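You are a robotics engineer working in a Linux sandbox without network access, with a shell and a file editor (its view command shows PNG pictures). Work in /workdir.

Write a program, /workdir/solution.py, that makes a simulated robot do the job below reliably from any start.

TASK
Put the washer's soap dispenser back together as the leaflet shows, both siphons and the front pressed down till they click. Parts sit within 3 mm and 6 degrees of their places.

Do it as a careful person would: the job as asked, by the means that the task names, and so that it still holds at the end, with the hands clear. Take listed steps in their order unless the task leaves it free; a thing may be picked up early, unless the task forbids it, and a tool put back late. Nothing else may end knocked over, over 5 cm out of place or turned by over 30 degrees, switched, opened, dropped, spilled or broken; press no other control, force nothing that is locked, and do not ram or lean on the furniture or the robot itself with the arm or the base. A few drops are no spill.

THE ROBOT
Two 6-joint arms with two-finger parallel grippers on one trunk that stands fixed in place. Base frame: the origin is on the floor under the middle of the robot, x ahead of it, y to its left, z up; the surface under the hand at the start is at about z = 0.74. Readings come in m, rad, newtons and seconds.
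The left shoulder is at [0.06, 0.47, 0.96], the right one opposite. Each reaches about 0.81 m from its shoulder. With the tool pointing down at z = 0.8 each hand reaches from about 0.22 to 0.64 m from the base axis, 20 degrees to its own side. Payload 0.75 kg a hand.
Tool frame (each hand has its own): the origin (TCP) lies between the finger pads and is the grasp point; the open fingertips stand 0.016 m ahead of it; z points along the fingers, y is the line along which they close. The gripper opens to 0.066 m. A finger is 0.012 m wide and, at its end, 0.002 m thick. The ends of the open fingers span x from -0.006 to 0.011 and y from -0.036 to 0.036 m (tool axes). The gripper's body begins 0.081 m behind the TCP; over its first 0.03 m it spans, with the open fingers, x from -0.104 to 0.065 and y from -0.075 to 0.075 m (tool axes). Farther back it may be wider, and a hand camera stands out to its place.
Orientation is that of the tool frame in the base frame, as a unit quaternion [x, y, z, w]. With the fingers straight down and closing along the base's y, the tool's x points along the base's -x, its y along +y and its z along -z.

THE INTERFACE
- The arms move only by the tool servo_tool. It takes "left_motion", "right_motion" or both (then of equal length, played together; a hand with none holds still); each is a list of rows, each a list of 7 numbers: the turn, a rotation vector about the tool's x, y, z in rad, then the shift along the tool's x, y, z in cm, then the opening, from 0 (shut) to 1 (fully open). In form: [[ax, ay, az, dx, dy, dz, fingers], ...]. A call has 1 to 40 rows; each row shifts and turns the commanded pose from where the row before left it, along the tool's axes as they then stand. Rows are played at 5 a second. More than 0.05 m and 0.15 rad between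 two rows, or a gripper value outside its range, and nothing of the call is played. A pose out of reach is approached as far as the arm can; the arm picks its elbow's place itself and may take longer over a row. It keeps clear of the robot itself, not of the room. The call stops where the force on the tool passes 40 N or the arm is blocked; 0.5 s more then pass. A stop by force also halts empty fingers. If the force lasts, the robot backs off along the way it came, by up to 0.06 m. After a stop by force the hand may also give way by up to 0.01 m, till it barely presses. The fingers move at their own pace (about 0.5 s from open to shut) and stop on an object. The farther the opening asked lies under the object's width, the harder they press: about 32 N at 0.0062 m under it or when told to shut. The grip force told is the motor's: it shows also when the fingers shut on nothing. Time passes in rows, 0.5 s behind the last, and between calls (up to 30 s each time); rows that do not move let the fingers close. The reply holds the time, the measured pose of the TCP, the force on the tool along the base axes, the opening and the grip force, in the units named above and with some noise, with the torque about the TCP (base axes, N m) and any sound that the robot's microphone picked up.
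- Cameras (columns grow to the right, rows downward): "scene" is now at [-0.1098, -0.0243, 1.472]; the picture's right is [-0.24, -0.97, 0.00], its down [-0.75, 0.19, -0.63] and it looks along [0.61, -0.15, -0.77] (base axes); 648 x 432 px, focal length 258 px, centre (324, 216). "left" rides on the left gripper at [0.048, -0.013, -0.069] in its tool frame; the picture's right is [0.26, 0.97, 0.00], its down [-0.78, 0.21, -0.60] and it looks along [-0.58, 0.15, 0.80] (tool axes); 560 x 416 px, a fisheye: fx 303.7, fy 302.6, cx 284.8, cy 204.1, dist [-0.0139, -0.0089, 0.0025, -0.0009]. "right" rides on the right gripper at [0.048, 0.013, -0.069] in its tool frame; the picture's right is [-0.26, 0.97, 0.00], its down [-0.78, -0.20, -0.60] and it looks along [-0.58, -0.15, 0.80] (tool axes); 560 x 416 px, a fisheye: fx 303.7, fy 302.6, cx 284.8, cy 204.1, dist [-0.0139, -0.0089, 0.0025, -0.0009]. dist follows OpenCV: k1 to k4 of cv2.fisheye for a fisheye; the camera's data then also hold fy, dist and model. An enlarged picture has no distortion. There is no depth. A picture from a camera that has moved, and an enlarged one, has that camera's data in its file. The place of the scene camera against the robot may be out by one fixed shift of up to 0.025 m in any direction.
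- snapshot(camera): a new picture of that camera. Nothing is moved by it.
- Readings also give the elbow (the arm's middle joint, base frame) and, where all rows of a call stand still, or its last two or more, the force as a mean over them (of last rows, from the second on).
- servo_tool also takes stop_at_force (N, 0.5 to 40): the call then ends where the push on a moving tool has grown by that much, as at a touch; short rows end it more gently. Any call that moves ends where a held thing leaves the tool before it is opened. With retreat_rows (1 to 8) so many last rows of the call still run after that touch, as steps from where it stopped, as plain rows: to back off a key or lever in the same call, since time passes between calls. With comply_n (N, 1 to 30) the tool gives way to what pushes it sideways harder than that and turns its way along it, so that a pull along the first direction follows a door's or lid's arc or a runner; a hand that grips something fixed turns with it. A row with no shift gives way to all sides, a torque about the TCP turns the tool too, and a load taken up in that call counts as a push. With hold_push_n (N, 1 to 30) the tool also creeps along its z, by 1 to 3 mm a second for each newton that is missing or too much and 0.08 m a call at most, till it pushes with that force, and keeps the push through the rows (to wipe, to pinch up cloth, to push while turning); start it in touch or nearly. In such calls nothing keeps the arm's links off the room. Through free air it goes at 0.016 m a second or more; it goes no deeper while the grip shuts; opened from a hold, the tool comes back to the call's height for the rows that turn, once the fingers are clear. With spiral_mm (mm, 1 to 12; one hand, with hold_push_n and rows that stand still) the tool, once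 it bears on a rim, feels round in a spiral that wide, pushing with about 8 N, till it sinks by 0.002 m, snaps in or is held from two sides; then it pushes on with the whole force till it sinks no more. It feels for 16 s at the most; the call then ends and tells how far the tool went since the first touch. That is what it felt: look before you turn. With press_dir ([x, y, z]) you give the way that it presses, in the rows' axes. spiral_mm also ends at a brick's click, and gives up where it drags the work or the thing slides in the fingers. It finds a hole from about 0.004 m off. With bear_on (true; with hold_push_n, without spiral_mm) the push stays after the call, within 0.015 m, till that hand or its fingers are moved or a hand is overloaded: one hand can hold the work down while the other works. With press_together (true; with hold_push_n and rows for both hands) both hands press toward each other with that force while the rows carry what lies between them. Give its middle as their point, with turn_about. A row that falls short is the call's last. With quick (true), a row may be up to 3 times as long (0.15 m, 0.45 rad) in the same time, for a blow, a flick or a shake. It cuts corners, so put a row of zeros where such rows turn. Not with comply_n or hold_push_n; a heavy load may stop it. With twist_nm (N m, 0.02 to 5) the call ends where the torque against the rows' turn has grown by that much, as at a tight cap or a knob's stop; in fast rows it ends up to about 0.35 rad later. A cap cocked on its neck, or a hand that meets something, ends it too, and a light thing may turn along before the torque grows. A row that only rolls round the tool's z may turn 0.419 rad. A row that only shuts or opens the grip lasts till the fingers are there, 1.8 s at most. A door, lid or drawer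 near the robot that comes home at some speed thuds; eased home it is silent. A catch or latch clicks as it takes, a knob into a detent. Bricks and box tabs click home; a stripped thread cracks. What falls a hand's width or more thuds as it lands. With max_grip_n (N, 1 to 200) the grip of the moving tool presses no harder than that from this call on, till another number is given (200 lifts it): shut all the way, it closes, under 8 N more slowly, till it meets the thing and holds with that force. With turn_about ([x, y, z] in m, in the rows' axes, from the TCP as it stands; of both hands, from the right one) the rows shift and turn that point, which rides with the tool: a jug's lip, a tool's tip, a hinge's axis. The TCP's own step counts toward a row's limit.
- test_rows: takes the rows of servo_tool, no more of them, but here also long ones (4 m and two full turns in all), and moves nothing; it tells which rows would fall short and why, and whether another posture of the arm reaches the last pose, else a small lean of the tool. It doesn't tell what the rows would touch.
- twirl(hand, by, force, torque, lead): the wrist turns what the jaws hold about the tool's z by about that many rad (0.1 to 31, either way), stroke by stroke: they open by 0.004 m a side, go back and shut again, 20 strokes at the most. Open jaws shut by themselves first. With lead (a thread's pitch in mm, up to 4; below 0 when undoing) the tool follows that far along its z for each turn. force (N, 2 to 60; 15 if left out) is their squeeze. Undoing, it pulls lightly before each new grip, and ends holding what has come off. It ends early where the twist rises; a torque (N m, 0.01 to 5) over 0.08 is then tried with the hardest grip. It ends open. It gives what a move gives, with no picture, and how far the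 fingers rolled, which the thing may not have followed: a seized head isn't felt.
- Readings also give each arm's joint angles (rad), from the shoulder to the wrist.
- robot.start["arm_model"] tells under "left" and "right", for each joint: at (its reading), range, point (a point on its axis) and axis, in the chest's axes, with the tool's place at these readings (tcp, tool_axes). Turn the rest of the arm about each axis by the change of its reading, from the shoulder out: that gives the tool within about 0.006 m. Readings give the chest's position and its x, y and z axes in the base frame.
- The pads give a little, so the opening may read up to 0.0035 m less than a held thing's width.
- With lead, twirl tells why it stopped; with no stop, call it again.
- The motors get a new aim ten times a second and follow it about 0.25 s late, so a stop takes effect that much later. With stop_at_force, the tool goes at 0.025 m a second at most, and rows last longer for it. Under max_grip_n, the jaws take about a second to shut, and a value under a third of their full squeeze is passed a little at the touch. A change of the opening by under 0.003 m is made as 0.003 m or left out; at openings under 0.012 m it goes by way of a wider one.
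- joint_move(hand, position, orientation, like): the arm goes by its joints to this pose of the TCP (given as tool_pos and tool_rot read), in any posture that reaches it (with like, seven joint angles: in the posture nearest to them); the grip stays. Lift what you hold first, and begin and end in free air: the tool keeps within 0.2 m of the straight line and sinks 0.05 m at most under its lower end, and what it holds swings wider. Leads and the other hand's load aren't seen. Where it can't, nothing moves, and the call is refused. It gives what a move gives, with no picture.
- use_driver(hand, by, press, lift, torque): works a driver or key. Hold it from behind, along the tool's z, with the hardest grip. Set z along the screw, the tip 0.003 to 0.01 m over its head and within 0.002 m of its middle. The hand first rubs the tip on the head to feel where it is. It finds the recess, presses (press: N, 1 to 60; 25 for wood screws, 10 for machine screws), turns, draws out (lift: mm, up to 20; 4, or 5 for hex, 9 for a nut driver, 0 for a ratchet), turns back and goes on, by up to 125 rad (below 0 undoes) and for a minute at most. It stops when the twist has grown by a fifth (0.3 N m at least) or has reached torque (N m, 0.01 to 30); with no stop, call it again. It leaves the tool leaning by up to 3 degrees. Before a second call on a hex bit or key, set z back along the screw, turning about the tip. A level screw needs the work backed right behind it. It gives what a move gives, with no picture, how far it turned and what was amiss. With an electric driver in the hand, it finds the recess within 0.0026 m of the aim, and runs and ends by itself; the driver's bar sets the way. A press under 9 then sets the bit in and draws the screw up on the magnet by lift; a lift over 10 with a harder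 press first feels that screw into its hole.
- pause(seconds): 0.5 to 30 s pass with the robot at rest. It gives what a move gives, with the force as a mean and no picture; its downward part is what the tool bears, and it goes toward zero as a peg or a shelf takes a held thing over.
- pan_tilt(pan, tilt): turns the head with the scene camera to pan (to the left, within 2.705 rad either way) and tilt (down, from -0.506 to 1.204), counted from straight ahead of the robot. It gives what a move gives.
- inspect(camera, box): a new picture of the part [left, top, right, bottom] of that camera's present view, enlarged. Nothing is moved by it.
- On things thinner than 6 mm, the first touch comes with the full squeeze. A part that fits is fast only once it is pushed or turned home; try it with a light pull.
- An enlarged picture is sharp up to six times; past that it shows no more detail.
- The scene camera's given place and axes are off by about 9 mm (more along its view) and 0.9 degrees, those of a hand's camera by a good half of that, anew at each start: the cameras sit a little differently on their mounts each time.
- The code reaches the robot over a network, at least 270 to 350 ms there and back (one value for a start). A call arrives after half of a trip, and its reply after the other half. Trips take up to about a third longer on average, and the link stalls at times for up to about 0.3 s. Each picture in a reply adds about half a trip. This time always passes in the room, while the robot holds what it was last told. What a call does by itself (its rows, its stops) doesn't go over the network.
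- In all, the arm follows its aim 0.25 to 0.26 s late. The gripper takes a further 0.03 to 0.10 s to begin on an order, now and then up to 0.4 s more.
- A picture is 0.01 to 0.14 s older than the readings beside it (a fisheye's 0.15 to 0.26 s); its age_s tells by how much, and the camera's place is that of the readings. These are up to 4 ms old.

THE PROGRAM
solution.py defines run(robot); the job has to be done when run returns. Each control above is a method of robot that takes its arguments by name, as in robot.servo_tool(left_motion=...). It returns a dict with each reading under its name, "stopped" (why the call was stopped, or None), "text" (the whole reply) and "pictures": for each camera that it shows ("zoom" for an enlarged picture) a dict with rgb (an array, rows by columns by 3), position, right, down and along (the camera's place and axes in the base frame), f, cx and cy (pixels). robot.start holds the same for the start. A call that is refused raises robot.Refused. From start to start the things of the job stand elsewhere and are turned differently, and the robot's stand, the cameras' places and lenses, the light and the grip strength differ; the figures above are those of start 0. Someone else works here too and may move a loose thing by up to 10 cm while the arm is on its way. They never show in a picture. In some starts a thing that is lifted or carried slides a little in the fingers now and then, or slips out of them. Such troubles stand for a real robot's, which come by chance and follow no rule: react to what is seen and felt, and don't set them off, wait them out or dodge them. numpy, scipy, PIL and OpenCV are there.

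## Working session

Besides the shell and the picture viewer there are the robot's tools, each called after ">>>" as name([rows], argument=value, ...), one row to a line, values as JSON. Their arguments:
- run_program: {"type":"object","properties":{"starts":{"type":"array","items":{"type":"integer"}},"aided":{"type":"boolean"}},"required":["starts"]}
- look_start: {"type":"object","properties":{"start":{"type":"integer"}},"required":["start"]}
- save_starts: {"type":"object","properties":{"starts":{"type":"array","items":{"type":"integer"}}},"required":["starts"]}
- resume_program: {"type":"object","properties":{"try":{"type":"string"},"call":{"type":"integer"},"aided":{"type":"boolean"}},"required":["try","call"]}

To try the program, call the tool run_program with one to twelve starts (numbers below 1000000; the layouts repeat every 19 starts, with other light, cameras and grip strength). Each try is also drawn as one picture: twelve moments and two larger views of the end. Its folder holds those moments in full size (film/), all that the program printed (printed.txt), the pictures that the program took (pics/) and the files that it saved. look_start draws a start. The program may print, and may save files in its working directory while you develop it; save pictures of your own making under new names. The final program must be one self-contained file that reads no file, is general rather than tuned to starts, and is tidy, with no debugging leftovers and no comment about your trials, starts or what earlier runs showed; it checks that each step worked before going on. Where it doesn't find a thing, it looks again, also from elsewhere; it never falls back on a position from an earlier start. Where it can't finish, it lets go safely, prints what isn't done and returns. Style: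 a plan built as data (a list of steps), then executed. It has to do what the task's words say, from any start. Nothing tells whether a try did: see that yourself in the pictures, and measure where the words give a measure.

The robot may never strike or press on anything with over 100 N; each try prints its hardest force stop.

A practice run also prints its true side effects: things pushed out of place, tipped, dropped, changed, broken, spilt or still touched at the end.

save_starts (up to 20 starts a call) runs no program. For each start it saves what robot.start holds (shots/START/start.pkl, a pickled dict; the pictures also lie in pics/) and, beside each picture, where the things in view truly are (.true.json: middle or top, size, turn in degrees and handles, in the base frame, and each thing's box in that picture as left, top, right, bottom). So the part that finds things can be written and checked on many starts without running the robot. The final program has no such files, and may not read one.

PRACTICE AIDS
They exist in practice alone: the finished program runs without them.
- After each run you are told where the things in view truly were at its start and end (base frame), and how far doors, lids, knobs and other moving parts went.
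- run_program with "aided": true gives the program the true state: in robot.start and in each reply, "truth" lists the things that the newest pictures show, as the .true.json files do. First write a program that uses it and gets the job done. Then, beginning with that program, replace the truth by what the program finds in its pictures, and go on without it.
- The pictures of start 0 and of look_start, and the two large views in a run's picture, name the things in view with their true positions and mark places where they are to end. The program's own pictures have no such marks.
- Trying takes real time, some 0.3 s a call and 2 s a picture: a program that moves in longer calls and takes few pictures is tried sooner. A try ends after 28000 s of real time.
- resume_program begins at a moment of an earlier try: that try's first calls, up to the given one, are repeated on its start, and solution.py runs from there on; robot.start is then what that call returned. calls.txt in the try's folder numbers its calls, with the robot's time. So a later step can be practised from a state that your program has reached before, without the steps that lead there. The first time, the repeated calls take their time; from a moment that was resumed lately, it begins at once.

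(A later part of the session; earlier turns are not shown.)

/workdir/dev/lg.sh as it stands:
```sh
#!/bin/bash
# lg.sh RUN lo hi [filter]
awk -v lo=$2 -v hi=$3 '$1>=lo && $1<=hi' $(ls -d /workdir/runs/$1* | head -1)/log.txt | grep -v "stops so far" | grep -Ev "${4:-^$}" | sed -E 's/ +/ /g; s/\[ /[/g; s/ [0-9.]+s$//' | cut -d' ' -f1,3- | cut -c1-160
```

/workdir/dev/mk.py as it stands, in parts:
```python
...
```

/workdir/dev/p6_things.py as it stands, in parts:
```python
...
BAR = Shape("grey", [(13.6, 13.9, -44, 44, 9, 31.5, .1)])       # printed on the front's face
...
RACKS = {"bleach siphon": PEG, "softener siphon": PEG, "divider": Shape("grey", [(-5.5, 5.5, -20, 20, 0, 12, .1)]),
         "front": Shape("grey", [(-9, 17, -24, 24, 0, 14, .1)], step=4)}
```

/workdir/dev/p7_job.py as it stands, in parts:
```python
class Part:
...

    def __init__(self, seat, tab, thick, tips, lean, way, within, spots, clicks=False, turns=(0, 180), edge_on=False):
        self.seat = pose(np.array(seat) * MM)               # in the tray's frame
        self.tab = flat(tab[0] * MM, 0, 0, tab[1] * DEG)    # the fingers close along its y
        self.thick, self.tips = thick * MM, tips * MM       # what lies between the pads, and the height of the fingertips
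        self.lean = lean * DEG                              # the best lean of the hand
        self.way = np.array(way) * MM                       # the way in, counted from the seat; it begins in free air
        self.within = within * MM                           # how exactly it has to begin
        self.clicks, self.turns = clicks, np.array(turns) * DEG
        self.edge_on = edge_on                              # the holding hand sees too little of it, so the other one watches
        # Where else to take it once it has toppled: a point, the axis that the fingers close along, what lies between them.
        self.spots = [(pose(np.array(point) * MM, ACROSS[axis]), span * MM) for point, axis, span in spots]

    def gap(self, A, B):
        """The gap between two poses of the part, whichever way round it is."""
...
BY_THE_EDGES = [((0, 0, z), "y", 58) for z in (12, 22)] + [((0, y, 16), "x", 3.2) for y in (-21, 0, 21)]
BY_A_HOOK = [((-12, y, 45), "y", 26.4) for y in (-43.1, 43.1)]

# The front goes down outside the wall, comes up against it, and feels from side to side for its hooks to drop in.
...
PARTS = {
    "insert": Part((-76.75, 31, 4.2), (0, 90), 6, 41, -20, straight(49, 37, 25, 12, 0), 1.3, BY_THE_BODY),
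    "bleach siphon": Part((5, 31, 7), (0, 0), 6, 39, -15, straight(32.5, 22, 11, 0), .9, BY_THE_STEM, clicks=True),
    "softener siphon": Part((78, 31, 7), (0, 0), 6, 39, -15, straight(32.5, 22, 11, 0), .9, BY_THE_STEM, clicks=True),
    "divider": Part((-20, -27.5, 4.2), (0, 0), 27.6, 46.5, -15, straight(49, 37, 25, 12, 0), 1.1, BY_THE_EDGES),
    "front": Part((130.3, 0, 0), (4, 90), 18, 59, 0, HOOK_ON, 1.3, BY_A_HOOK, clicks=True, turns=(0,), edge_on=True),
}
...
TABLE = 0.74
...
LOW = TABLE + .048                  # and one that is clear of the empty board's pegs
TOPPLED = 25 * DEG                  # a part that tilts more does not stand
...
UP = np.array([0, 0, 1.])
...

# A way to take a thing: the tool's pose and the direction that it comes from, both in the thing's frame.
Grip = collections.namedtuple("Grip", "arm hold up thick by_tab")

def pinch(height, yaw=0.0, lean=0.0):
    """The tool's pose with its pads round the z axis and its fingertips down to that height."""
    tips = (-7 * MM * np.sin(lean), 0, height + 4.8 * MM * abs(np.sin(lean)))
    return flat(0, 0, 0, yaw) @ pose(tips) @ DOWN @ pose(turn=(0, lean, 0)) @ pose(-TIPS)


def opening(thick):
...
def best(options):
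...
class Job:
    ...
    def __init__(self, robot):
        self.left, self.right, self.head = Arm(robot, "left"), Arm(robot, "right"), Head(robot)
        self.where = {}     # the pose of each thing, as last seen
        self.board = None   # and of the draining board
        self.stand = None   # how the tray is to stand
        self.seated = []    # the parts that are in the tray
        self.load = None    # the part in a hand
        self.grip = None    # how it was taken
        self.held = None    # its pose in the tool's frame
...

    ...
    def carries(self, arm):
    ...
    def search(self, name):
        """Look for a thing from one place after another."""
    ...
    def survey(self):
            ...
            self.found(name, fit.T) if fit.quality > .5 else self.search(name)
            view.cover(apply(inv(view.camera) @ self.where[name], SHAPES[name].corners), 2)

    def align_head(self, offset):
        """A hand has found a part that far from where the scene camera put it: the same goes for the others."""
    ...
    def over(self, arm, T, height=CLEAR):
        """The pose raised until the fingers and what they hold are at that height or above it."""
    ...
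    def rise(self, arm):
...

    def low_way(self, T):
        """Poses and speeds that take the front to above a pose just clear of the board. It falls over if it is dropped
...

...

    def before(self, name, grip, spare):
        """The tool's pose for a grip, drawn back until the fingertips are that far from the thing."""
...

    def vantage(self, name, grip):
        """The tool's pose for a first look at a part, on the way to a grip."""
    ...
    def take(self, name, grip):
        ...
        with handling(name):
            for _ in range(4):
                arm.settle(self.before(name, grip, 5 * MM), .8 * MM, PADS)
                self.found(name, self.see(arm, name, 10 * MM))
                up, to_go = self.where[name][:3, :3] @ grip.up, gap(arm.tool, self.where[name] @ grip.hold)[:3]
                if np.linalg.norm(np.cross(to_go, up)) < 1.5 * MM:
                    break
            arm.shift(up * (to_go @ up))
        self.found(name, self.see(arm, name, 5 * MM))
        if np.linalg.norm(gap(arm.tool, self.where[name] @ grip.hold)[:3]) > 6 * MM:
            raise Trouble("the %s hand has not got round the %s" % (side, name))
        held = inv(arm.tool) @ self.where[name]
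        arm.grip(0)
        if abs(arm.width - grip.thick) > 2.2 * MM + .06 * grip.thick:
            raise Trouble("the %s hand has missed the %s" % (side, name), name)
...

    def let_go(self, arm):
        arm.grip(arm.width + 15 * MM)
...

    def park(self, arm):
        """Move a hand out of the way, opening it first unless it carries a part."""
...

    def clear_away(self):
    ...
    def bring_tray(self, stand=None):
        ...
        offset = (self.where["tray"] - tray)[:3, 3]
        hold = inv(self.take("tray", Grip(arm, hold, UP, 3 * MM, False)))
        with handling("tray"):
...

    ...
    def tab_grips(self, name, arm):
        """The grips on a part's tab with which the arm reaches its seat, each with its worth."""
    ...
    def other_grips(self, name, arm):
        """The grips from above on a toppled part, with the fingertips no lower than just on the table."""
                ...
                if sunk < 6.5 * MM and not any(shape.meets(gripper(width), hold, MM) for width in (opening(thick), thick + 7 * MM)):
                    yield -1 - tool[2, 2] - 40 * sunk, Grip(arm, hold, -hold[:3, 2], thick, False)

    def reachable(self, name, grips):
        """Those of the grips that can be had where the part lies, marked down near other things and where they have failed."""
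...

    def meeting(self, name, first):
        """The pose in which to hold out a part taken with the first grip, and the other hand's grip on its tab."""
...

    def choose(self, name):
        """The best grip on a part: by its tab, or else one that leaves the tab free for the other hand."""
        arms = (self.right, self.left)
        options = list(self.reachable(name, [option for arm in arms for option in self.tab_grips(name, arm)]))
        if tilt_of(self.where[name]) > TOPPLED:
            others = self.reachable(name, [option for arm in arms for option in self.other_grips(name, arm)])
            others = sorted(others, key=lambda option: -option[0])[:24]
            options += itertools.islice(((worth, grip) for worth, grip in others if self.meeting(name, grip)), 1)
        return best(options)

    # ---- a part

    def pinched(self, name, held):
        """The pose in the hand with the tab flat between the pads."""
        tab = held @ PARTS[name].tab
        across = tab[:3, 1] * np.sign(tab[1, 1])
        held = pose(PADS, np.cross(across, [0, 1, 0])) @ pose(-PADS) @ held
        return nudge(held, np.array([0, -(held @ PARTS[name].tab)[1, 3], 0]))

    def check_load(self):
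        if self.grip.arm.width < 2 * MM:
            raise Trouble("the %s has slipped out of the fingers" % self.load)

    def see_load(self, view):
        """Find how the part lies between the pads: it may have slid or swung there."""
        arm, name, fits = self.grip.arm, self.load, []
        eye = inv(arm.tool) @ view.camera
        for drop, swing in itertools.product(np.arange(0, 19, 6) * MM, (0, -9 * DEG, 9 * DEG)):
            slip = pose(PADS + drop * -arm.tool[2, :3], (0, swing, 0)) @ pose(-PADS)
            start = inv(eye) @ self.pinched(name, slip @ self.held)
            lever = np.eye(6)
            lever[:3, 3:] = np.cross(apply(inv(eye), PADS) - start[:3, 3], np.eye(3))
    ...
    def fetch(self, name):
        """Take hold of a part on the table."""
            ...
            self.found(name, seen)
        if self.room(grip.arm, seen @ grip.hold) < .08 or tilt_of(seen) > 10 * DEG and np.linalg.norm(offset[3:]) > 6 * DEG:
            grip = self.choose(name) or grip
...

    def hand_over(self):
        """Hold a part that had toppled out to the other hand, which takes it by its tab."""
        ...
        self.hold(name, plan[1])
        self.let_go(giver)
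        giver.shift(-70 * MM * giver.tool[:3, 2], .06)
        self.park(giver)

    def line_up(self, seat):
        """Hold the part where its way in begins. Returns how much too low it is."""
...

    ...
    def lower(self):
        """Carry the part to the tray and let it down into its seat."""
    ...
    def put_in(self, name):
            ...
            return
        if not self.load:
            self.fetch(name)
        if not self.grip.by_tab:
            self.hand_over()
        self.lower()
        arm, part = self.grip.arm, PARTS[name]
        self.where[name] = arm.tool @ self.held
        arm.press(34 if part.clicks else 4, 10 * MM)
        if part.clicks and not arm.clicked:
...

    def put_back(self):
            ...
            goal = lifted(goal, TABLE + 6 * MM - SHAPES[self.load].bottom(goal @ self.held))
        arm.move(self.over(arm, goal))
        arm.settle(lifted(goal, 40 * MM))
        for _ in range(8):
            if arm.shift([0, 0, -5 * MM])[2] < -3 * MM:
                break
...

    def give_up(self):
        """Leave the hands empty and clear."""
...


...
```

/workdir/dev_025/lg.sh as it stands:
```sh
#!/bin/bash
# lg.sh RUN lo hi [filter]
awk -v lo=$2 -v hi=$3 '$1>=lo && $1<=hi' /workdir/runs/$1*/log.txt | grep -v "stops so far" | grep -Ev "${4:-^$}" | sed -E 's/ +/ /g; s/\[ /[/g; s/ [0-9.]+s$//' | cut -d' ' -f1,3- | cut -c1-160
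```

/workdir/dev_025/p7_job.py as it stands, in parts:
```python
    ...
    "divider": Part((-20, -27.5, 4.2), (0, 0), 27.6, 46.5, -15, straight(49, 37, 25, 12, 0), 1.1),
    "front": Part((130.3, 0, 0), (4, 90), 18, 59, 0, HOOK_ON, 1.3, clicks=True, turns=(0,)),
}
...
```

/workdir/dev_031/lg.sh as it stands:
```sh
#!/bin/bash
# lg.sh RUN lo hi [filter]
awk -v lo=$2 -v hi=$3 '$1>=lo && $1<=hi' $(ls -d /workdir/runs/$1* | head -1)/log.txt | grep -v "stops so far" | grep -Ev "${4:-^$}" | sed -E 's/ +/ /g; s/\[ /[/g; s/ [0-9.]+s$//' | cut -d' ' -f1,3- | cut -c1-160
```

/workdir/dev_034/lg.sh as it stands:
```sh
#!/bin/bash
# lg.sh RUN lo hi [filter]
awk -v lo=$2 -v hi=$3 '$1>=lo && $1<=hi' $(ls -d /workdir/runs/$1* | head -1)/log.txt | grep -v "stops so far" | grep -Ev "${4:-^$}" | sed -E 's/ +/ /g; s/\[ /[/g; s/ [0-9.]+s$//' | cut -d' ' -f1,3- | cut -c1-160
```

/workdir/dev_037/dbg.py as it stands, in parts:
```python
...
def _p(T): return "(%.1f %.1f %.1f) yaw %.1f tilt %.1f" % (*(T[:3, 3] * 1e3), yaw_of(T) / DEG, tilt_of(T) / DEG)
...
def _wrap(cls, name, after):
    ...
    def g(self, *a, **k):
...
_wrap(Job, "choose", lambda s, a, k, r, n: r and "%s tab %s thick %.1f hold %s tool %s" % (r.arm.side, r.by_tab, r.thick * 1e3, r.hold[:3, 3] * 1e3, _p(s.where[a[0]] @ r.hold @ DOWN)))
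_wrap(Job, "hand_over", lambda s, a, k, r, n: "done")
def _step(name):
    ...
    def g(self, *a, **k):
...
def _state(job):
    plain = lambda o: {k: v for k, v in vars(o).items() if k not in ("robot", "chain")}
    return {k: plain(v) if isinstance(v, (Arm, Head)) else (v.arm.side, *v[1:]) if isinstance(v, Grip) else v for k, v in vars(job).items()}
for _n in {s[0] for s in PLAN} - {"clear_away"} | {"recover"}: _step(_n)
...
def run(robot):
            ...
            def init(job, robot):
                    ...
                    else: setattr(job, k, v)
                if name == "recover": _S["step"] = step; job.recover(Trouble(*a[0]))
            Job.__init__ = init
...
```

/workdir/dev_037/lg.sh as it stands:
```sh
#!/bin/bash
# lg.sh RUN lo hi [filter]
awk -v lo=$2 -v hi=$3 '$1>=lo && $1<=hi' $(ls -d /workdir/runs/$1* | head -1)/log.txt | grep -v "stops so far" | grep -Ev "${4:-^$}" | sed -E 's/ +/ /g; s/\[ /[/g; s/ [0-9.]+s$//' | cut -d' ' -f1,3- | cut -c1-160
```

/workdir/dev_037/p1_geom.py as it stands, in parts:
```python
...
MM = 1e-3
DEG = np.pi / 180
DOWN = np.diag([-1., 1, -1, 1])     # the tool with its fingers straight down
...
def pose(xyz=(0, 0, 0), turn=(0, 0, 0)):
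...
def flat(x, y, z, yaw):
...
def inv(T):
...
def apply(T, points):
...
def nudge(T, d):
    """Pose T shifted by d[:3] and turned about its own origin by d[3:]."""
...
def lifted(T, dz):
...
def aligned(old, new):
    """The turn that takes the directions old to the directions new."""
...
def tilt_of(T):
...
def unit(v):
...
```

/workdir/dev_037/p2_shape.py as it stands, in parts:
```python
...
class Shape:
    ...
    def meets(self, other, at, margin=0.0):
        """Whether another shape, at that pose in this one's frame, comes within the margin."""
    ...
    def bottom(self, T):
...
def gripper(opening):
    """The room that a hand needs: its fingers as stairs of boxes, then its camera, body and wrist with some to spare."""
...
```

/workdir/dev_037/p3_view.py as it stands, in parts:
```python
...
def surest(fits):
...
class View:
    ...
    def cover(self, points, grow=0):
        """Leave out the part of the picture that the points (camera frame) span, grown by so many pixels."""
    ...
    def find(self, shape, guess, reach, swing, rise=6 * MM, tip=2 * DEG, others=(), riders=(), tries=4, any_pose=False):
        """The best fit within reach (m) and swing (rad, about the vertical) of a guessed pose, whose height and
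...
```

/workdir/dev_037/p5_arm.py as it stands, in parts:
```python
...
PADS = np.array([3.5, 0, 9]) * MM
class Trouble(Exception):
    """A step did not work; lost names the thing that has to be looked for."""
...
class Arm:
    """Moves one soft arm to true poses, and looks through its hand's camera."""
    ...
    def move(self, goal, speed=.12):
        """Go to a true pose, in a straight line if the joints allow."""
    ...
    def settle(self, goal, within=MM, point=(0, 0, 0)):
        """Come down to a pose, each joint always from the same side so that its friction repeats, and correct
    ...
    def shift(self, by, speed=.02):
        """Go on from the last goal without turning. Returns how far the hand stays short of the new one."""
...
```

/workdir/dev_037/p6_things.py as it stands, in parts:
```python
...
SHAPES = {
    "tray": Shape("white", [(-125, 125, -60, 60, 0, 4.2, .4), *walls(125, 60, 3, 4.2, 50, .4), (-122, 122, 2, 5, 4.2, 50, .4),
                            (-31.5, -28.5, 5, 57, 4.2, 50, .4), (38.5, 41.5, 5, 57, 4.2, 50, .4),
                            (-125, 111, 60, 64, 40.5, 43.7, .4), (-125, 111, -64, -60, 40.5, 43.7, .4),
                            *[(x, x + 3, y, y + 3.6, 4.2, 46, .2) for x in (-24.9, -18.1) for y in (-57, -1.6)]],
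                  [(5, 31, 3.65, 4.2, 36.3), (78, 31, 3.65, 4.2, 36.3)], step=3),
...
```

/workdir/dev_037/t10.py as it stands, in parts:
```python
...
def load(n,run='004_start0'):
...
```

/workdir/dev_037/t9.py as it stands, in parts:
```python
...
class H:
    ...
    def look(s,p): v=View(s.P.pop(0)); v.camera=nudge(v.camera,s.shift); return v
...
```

```bash
cd /workdir/dev; python3 - <<'E'
p=open('p7_job.py').read()
def sub(a,b,new):
    global p
    i=p.index(a); j=p.index(b,i); p=p[:i]+new+p[j:]
def rep(a,b):
    global p
    assert a in p,a
    p=p.replace(a,b)
rep('''BY_A_HOOK = [((-12, y, 45), "y", 26.4) for y in (-43.1, 43.1)]\n''','')
rep('HOOK_ON, 1.3, BY_A_HOOK, clicks','HOOK_ON, 1.3, clicks')
rep('within, spots, clicks=False','within, spots=(), clicks=False')
sub('# A way to take a thing','\n\ndef pinch','''# A way to take a thing: the tool's pose and the direction that it comes from, both in the thing's frame, then what
# lies between the pads and by how much that may differ.
Grip = collections.namedtuple("Grip", "arm hold up thick by_tab play", defaults=(False, 0))
''')
rep('Grip(arm, hold, UP, 3 * MM, False)','Grip(arm, hold, UP, 3 * MM)')
rep('-hold[:3, 2], thick, False)','-hold[:3, 2], thick)')
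rep('> 2.2 * MM + .06 * grip.thick:','> 2.2 * MM + .06 * grip.thick + grip.play:')
rep('''        self.stand = None ''','''        self.racks = []     # the pegs and racks on the board, each with its pose there
        self.stand = None ''')
rep('''            view.cover(apply(inv(view.camera) @ self.where[name], SHAPES[name].corners), 2)
''','''            view.cover(apply(inv(view.camera) @ self.where[name], SHAPES[name].corners), 2)
        self.racks = [(rack, inv(self.board) @ self.where[name]) for name, rack in RACKS.items()]
''')
sub('    def low_way','    def before(','''    def crowding(self, name, shape, T):
        """How many things a shape at that pose comes near to, besides the named one; what it meets counts twice."""
        things = self.others(name) + [(rack, self.board @ at) for rack, at in self.racks]
        return sum(other.meets(shape, inv(at) @ T, margin) for other, at in things for margin in (-2 * MM, 2 * MM))

    def carry(self, T):
        """Bring the part in the hand to above a pose. The front would tumble far if it fell, so it is kept low where it can be."""
        arm, name = self.grip.arm, self.load
        start, end = (self.over(arm, tool, LOW) for tool in (arm.tool, T @ inv(self.held)))
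        way = [nudge(start, s * gap(start, end)) @ self.held for s in np.linspace(0, 1, 30)]
        if name == "front" and abs(gap(start, end)[5]) < 30 * DEG and not any(self.crowding(name, SHAPES[name], at) for at in way):
            arm.move(start, .06)
            arm.move(end, .08)
        else:
            self.rise(arm)
            arm.move(self.over(arm, end))

''')
sub('    def let_go','    def park','''    def let_go(self, arm, back=0.0):
        """Open a hand, draw it back that far along its fingers and raise it."""
        arm.grip(arm.width + 15 * MM)
        if self.carries(arm):
            self.where[self.load], self.load = arm.tool @ self.held, None
        if back:
            arm.shift(-back * arm.tool[:3, 2], .05)
        self.rise(arm)

    def set_down(self, T):
        """Lower the part in the hand onto whatever is there at that pose, and let go."""
        arm = self.grip.arm
        arm.settle(lifted(T, 25 * MM) @ inv(self.held), 3 * MM)
        for _ in range(10):
            short = arm.shift([0, 0, -5 * MM])[2]
            if short < -4 * MM:
                break
        arm.shift([0, 0, -short])
        self.let_go(arm, 35 * MM)

''')
rep('''        self.let_go(giver)
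        giver.shift(-70 * MM * giver.tool[:3, 2], .06)
''','''        self.let_go(giver, 70 * MM)
''')
sub('    def reachable','    def meeting','''    def front_grips(self, arm):
        """The grips on a toppled front: by a hook, or askew round a long edge, which the fingers lever up as they shut."""
        for y, lean, flip in itertools.product((-43.1 * MM, 43.1 * MM), np.arange(0, 41, 10) * DEG, (0, np.pi)):
            hold = pose((-5 * MM, y, 45 * MM), (0, -np.pi / 2, 0)) @ pinch(MM, flip, lean * np.cos(flip))
            yield .5 * lean, Grip(arm, hold, np.array([-1., 0, 0]), 26.4 * MM)
        upper = np.array([np.sign(self.where["front"][2, 0]), 0, 0])
        for end, y, skew, flip in itertools.product((1, -1), (-25, 0, 25), np.arange(0, 51, 10) * DEG, (0, np.pi)):
            edge = pose((np.array([4, y, 40 + 40 * end]) - 9 * upper) * MM) @ aligned([UP, (0, 1, 0)], [end * UP, upper])
            for depth, spare in np.array([(14, 7), (14, 0), (12, 0), (10, 0)]) * MM:
                hold = edge @ pose(turn=(-skew, 0, 0)) @ pose((0, 24 * MM - spare, 0)) @ pinch(-depth, flip)
                worth = .25 * end - .3 * skew - .002 * abs(y) + 40 * depth + 20 * spare - .8
                yield worth, Grip(arm, hold, unit(end * UP - hold[:3, 2]), 30 * MM, play=10 * MM)

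    def reachable(self, name, grips):
        """Those of the grips that can be had where the part lies, marked down near other things and where they have failed."""
        shape, T = SHAPES[name], self.where[name]
        for worth, grip in grips:
            tool, hand = T @ grip.hold, gripper(opening(grip.thick))
            if tool[2, 2] < (-.6 if grip.play else -.7) and hand.bottom(tool) > shape.bottom(T) - (3.5 if grip.play else 2) * MM:
                room = min(self.room(grip.arm, tool), grip.arm.room(self.vantage(name, grip)))
                if room > 0:
                    failed = sum(np.linalg.norm(gap(tool, other) / np.repeat([20 * MM, 15 * DEG], 3)) < 1 for other in self.failed)
                    yield worth + min(room, .3) - .4 * self.crowding(name, hand, tool) - .2 * failed - .3 * (grip.arm is self.left), grip

''')
sub('    def choose','    # ---- a part','''    def choose(self, name):
        """The best grip on a part: by its tab, or else one to stand it up by or that leaves the tab free for the other hand."""
        arms = (self.right,) if name == "front" else (self.right, self.left)
        options = list(self.reachable(name, [option for arm in arms for option in self.tab_grips(name, arm)]))
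        if tilt_of(self.where[name]) > TOPPLED and name == "front":
            options += self.reachable(name, self.front_grips(self.right))
        elif tilt_of(self.where[name]) > TOPPLED:
            others = self.reachable(name, [option for arm in arms for option in self.other_grips(name, arm)])
            others = sorted(others, key=lambda option: -option[0])[:24]
            options += itertools.islice(((worth, grip) for worth, grip in others if self.meeting(name, grip)), 1)
        return best(options)

    def setting(self):
        """The best pose on the board's free end for the front in the hand: upright, or else such that it comes to lie
        with its top towards the arm."""
        arm, shape, hand = self.grip.arm, SHAPES["front"], gripper(opening(self.grip.thick))
        spot, options = apply(self.board, (-.1, 0, 0)), []
        inward = unit((arm.chain.shoulder - spot)[:2])
        for yaw, tilt in itertools.product(np.arange(0, 360, 20) * DEG, np.array([0, 90, 150, -150]) * DEG):
            T = flat(*spot, yaw) @ pose(turn=(0, tilt, 0)) @ pose(-shape.middle)
            T = lifted(T, TABLE + 6 * MM - shape.bottom(T))
            tool = T @ inv(self.held)
            if tool[2, 2] < -.45 and hand.bottom(tool) > TABLE + 6 * MM and self.room(arm, tool) > .05:
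                worth = .3 * unit(T[:2, 2]) @ inward - .3 * tool[2, 2] if tilt else 1.2 - .1 * tool[:2, 2] @ inward
                crowded = self.crowding("front", hand, tool) + self.crowding("front", shape, T)
                options.append((worth + min(self.room(arm, tool), .3) - .4 * crowded, T))
        if not options:
            raise Trouble("the front cannot be set down as it is held")
        return best(options)

''')
rep('''        if self.room(grip.arm, seen @ grip.hold) < .08 or tilt_of(seen) > 10 * DEG and np.linalg.norm(offset[3:]) > 6 * DEG:''',
'''        if self.room(grip.arm, seen @ grip.hold) < .08 or tilt_of(seen) > 10 * DEG:''')
rep('''    def line_up(self, seat):''','''    def watch_front(self, swings):
        """Find with the scene camera how the front has turned in the fingers, by about one of the swings round its length."""
        self.check_load()
        shape, T, pads = SHAPES["front"], self.grip.arm.tool @ self.held, apply(self.grip.arm.tool, PADS)
        view = self.head.look(apply(T, [corner + d for corner in shape.corners for d in (-.04, .04)]))
        fit = surest(view.find(shape, pose(pads, swing * DEG * T[:3, 1]) @ pose(-pads) @ T, 25 * MM, 6 * DEG, 12 * MM, 8 * DEG,
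                               riders=[(BAR, np.eye(4))]) for swing in swings)
        if fit.quality < .3:
            raise Trouble("the front is not seen in the hand")
        self.held = inv(self.grip.arm.tool) @ pose(pads, gap(T, fit.T)[3:]) @ pose(-pads) @ T

    def stand_up(self):
        """Set a front that had toppled down again, upright or at least so that it can be taken better."""
        arm = self.grip.arm
        self.rise(arm)
        for swings in (range(-45, 46, 15), (-10, 0, 10)):
            goal = self.setting()
            arm.move(self.over(arm, goal @ inv(self.held)))
            self.watch_front(swings)
        self.set_down(goal)
        self.clear_away()
        self.search("front")

    def line_up(self, seat):''')
rep('''        if not self.load:
            self.fetch(name)
        if not self.grip.by_tab:
            self.hand_over()
        self.lower()
        arm, part = self.grip.arm, PARTS[name]
        self.where[name] = arm.tool @ self.held
''','''        for _ in range(4):
            if not self.load:
                self.fetch(name)
            if self.grip.by_tab:
                break
            self.stand_up() if name == "front" else self.hand_over()
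        else:
            raise Trouble("no hand has got the %s by its tab" % name)
        self.lower()
        arm, part = self.grip.arm, PARTS[name]
''')
sub('        arm.move(self.over(arm, goal))\n        arm.settle(lifted(goal, 40','    def give_up','''        arm.move(self.over(arm, goal))
        self.set_down(goal @ self.held)

''')
open('p7_job.py','w').write(p)
d=open('dbg.py').read()
d=d.replace('''_wrap(Job, "hand_over",''','''_wrap(Job, "setting", lambda s, a, k, r, n: "%s tool %s" % (_p(r), _p(r @ inv(s.held) @ DOWN)))
_wrap(Job, "watch_front", lambda s, a, k, r, n: "%s w %.1f" % (_p(s.grip.arm.tool @ s.held), s.grip.arm.width * 1e3))
_wrap(Job, "hand_over",''')
d=d.replace('''                if name == "recover": _S["step"]''','''                if "racks" not in state: job.racks = [(RACKS[n], flat(x, y, .006, 0)) for n, x, y in (("bleach siphon", -.015, -.044), ("softener siphon", -.015, .044), ("divider", .058, 0), ("front", .132, 0))]
                else: job.racks = [(RACKS[n], T) for n, T in zip(RACKS, job.racks)]
                if name == "recover": _S["step"]''')
d=d.replace('''if isinstance(v, Grip) else v for k''','''if isinstance(v, Grip) else [T for _, T in v] if k == "racks" else v for k''')
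open('dbg.py','w').write(d)
E
cat > t43.py <<'E'
from lib import *
import sys,time
def P(T): return "(%.0f %.0f %.0f) x %s z %s"%(*(T[:3,3]*1e3),T[:3,0],T[:3,2])
run='040_start39'
start=pickle.load(open(f'/workdir/runs/{run}/start.pkl','rb')); st=pickle.load(open(f'/workdir/runs/{run}/state224.pkl','rb'))[2]
class R: pass
r=R(); r.start=start
job=object.__new__(Job); job.left,job.right=Arm(r,'left'),Arm(r,'right')
for k,v in st.items():
    if k in('left','right'): vars(getattr(job,k)).update(v)
    elif k not in('head','grip'): setattr(job,k,v)
job.racks=[(RACKS[n], flat(x, y, .006, 0)) for n, x, y in (("bleach siphon", -.015, -.044), ("softener siphon", -.015, .044), ("divider", .058, 0), ("front", .132, 0))]
S=SHAPES['front']
def lie(x,y,yaw,tilt):
    T=flat(x,y,0,yaw*DEG)@pose(turn=(0,tilt*DEG,0))@pose(-S.middle); return lifted(T,.746-S.bottom(T))
def chain(T,depth=0):
    job.where['front']=T; job.load=None; g=job.choose('front')
    if g is None: return 'NONE'
    if g.by_tab: return 'tab'
    tool=T@g.hold; s='%s lean%.0f cr%d'%('edge%+d'%np.sign(g.hold[2,3]-.04) if g.play else 'hook',np.arccos(-tool[2,2])/DEG,job.crowding('front',gripper(opening(g.thick)),tool))
    job.load,job.grip,job.held='front',g,inv(g.hold)
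    try: U=job.setting()
    except Trouble: return s+' NOSET'
    tool=U@g.hold; s+=' -> t%.0f lean%.0f cr%d'%(tilt_of(U)/DEG,np.arccos(-tool[2,2])/DEG,job.crowding('front',gripper(opening(g.thick)),tool))
    if tilt_of(U)<.1 or depth>1: return s
    m=apply(U,S.middle); side=np.sign(-U[2,0]); top=unit(U[:2,2])*side
    return s+' | '+chain(lie(m[0],m[1],np.arctan2(top[1],top[0])/DEG,90*side),depth+1)
tilt=float(sys.argv[1])
for x,y in ((.36,-.12),(.36,-.17),(.4,-.33),(.36,-.45)):
    for yaw in (-90,-50,-130,90,0,180)[:6 if y==-.17 else 3]:
        t=time.time(); print(x,y,yaw,chain(lie(x,y,yaw,tilt)),'%.0fs'%(time.time()-t))
if tilt<0: print('leaning',chain(lie(job.where['tray'][0,3],job.where['tray'][1,3]-.125,-90,-42)))
E
(python3 t43.py 90 > /tmp/o1 2>&1 & python3 t43.py -90 > /tmp/o2 2>&1; wait); cat /tmp/o1; echo; cat /tmp/o2
```

```text
0.36 -0.12 -90 hook lean40 cr0 -> t0 lean50 cr0 1s
0.36 -0.12 -50 hook lean40 cr0 -> t0 lean50 cr0 1s
0.36 -0.12 -130 hook lean10 cr0 -> t90 lean10 cr0 | hook lean10 cr0 -> t90 lean10 cr0 | hook lean10 cr0 -> t90 lean10 cr0 2s
0.36 -0.17 -90 hook lean40 cr0 -> t0 lean50 cr0 1s
0.36 -0.17 -50 hook lean40 cr0 -> t0 lean50 cr0 1s
0.36 -0.17 -130 hook lean10 cr0 -> t90 lean10 cr0 | hook lean10 cr0 -> t90 lean10 cr0 | hook lean10 cr0 -> t90 lean10 cr0 2s
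0.36 -0.17 90 hook lean40 cr0 -> t0 lean50 cr0 1s
0.36 -0.17 0 hook lean40 cr0 -> t0 lean50 cr0 1s
0.36 -0.17 180 hook lean40 cr0 -> t0 lean50 cr0 1s
0.4 -0.33 -90 hook lean40 cr0 -> t0 lean50 cr0 1s
0.4 -0.33 -50 hook lean40 cr0 -> t0 lean50 cr0 1s
0.4 -0.33 -130 hook lean40 cr0 -> t0 lean50 cr0 1s
0.36 -0.45 -90 hook lean40 cr0 -> t0 lean50 cr0 1s
0.36 -0.45 -50 hook lean40 cr0 -> t0 lean50 cr0 1s
0.36 -0.45 -130 hook lean40 cr0 -> t0 lean50 cr0 1s

0.36 -0.12 -90 edge-1 lean50 cr0 -> t150 lean10 cr0 | NONE 2s
0.36 -0.12 -50 edge-1 lean50 cr0 -> t150 lean10 cr0 | NONE 2s
0.36 -0.12 -130 NONE 1s
0.36 -0.17 -90 edge-1 lean50 cr0 -> t150 lean10 cr0 | NONE 2s
0.36 -0.17 -50 edge-1 lean50 cr0 -> t150 lean10 cr0 | NONE 2s
0.36 -0.17 -130 NONE 1s
0.36 -0.17 90 edge+1 lean50 cr0 -> t0 lean40 cr0 1s
0.36 -0.17 0 edge+1 lean50 cr0 -> t0 lean40 cr0 1s
0.36 -0.17 180 edge+1 lean40 cr0 -> t0 lean50 cr0 1s
0.4 -0.33 -90 edge+1 lean40 cr0 -> t0 lean50 cr0 1s
0.4 -0.33 -50 edge+1 lean50 cr0 -> t0 lean40 cr0 1s
0.4 -0.33 -130 edge+1 lean40 cr0 -> t0 lean50 cr0 1s
0.36 -0.45 -90 edge+1 lean40 cr0 -> t0 lean50 cr0 1s
0.36 -0.45 -50 edge+1 lean50 cr0 -> t0 lean40 cr0 1s
0.36 -0.45 -130 edge+1 lean50 cr0 -> t0 lean40 cr0 1s
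leaning edge+1 lean2 cr0 -> t0 lean40 cr0
```

```bash
cd /workdir/dev; python3 - <<'E'
p=open('p7_job.py').read()
def rep(a,b):
    global p
    assert a in p,a
    p=p.replace(a,b)
rep('''        inward = unit((arm.chain.shoulder - spot)[:2])
''','')
rep('''.3 * unit(T[:2, 2]) @ inward - .3 * tool[2, 2] if tilt else 1.2 - .1 * tool[:2, 2] @ inward''','''.4 * unit(T[:2, 2]) @ (.3, -.95) - .3 * tool[2, 2] if tilt else 1.2''')
rep('''with its top towards the arm."""''','''with its top to the right, from where the hand can lean over it."""''')
open('p7_job.py','w').write(p)
E
python3 t43.py -90 | head -5; python3 t43.py 90 | sed -n 3p; python3 mk.py 040_start39 224
```

```text
0.36 -0.12 -90 edge-1 lean50 cr0 -> t150 lean10 cr0 | edge+1 lean50 cr0 -> t0 lean40 cr0 2s
0.36 -0.12 -50 edge-1 lean50 cr0 -> t150 lean10 cr0 | edge+1 lean50 cr0 -> t0 lean40 cr0 2s
0.36 -0.12 -130 NONE 1s
0.36 -0.17 -90 edge-1 lean50 cr0 -> t150 lean10 cr0 | edge+1 lean50 cr0 -> t0 lean40 cr0 2s
0.36 -0.17 -50 edge-1 lean50 cr0 -> t150 lean10 cr0 | edge+1 lean50 cr0 -> t0 lean40 cr0 2s
0.36 -0.12 -130 hook lean10 cr0 -> t90 lean10 cr0 | hook lean40 cr0 -> t0 lean50 cr0 2s
```

```bash
cd /workdir/dev; sed -n 213,217p ../runs/040_start39/calls.txt | cut -c1-120; python3 mk.py 040_start39 215
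```

```text
213 548.6 s servo_tool
214 555.0 s servo_tool
215 559.3 s servo_tool
216 561.1 s servo_tool
217 563.7 s servo_tool
```

>>> resume_program(try="runs/040_start39", call=215)

```text
start 39: the program ran to its end; ended at 570 s after 4 calls; force stops 0; side effects: none; picture: runs/041_start39/film.png
truly, at the start (base frame, m): soap dispenser middle [0.395, 0.146, 0.765], turned 0.0 degrees; soap divider middle [0.356, -0.314, 0.778], turned -93.0 degrees; prewash insert middle [0.42, -0.096, 0.778], turned 134.0 degrees; bleach siphon middle [0.331, -0.256, 0.774], turned 141.0 degrees; softener siphon middle [0.404, -0.243, 0.774], turned -93.0 degrees; dispenser front middle [0.353, -0.388, 0.786], turned -93.0 degrees; draining board middle [0.359, -0.256, 0.752], turned -93.0 degrees
truly, at the end (base frame, m): soap dispenser middle [0.363, 0.099, 0.765], turned -90.0 degrees; soap divider middle [0.336, 0.119, 0.776], turned 90.0 degrees; prewash insert middle [0.393, 0.176, 0.776], turned -90.0 degrees; bleach siphon middle [0.394, 0.094, 0.775], turned 90.0 degrees; softener siphon middle [0.395, 0.021, 0.775], turned -90.0 degrees; dispenser front middle [0.352, -0.145, 0.759], turned -62.0 degrees; bottom letter boxes door middle [0.497, -0.656, 1.07], turned to 0.0 degrees (shut 0.0, open 105.0); draining board middle [0.361, -0.256, 0.752], turned -93.0 degrees; network plug middle [0.516, -0.488, 0.746], turned 90.0 degrees; network plug middle [0.516, -0.532, 0.746], turned 90.0 degrees; teal t-shirt middle [0.58, 0.483, 0.781], its own corners (two of the hem, then the upper outer ends) [[0.644, 0.483, 0.746], [0.583, 0.48, 0.746], [0.545, 0.577, 0.746], [0.63, 0.402, 0.746]], the middle of its top edge [0.505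, 0.512, 0.751], 18% lying open; third letter boxes door middle [0.497, -0.656, 1.21], turned to 0.0 degrees (shut 0.0, open 105.0); power plug middle [0.518, -0.588, 0.745], turned 90.0 degrees; blue network lead middle [0.648, -0.51, 0.743]; power plug middle [0.518, -0.632, 0.745], turned 90.0 degrees; washing tub middle [0.665, 0.49, 0.777], turned 0.0 degrees
truly, parts that move: bottom letter boxes door turns from 0 (shut) to 105 (open) degrees: 0 at the start, 0 to 0 on the way, 0 at the end; third letter boxes door turns from 0 (shut) to 105 (open) degrees: 0 at the start, 0 to 0 on the way, 0 at the end
         ~~~~~~^^^^^^^^^^^^^^^
  File "solution.py", line 994, in refit
    fit = view.find(SHAPES[name], T, reach, swing, 14 * MM, tip, [(SHAPES["tray"], self.where["tray"])], self.riders(name, T), tries, True)
  File "solution.py", line 1666, in _findw
    back = inv(self.camera); self._calls.append((_NAME[id(shape)], guess, a[:4], {**k, **{o: [(_NAME[id(s)], T) for s, T in (a[i] if len(a) > i else k.get(o, ()))] for i, o in ((4, "others"), (5, "riders"))}}))
                                                                                               ~~~~~^^^^^^^
KeyError: 140480164978464
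```

```bash
cd /workdir; dev/lg.sh 041 215 290 "scan|_bear|find tray" | cut -c1-135 | head -70
```

```text
215 == recover
216 grip 0.0 -> 0.0
217 grip 15.0 -> 15.0
218 move (420.0 -380.0 1020.0) yaw 0.0 tilt 0.0 bend 1.62 miss [0.1 -1.3 -6.6] mm [0.5 0.8 -0.1] deg
219 Traceback (most recent call last):
```

```bash
cd /workdir; ls; ls dev; wc -l dev/p*.py dev/dbg.py; cat dev/mk.py
```

```text
dev
dev_025
dev_031
dev_034
dev_037
mont.py
pics
runs
shots
solution.py
start0
bundle.py
dbg.py
dr.sh
ds.sh
lg.sh
lib.py
mk.py
mx.py
old_p7_v1.txt
p1_geom.py
p2_shape.py
p3_view.py
p4_chain.py
p5_arm.py
p6_things.py
p7_job.py
sh.py
sm.py
t1.py
t10.py
t11.py
t12.py
t13.py
t14.py
t15.py
t16.py
t17.py
t18.py
t19.py
t2.py
t20.py
t21.py
t22.py
t23.py
t24.py
t25.py
t26.py
t27.py
t28.py
t29.py
t3.py
t30.py
t31.py
t32.py
t33.py
t34.py
t35.py
t36.py
t37.py
t38.py
t39.py
t3m.py
t4.py
t40.py
t41.py
t42.py
t43.py
t5.py
t6.py
t7.py
t8.py
t9.py
x_collect.py
x_drop.py
x_peek.py
x_slip.py
   76 dev/p1_geom.py
  148 dev/p2_shape.py
  243 dev/p3_view.py
   37 dev/p4_chain.py
  298 dev/p5_arm.py
   36 dev/p6_things.py
  797 dev/p7_job.py
  151 dev/dbg.py
 1786 total
"""mk.py [final | RUN CALL]: builds solution.py"""
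import sys,glob,pickle,base64,zlib,os,re
D=os.path.dirname(os.path.abspath(__file__))
src=''.join(open(f).read() for f in sorted(glob.glob(D+'/p[0-9]_*.py')))
a=[x for x in sys.argv[1:] if x[0]!='+']; extra=[x[1:] for x in sys.argv[1:] if x[0]=='+']
if a[:1]!=['final']:
    res=''
    if a:
        st=pickle.load(open(f'{D}/../runs/{a[0]}/start.pkl','rb'))
        res=base64.b64encode(zlib.compress(pickle.dumps((st,int(a[1]),pickle.load(open(f'{D}/../runs/{a[0]}/state{int(a[1]):03d}.pkl','rb')))))).decode()
    src+=open(D+'/dbg.py').read()+'_RESUME = %r\n'%res
    for x in extra: src+=open(f'{D}/x_{x}.py').read() if '=' not in x else x+'\n'
compile(src,'s','exec'); open(D+'/../solution.py','w').write(src)
```

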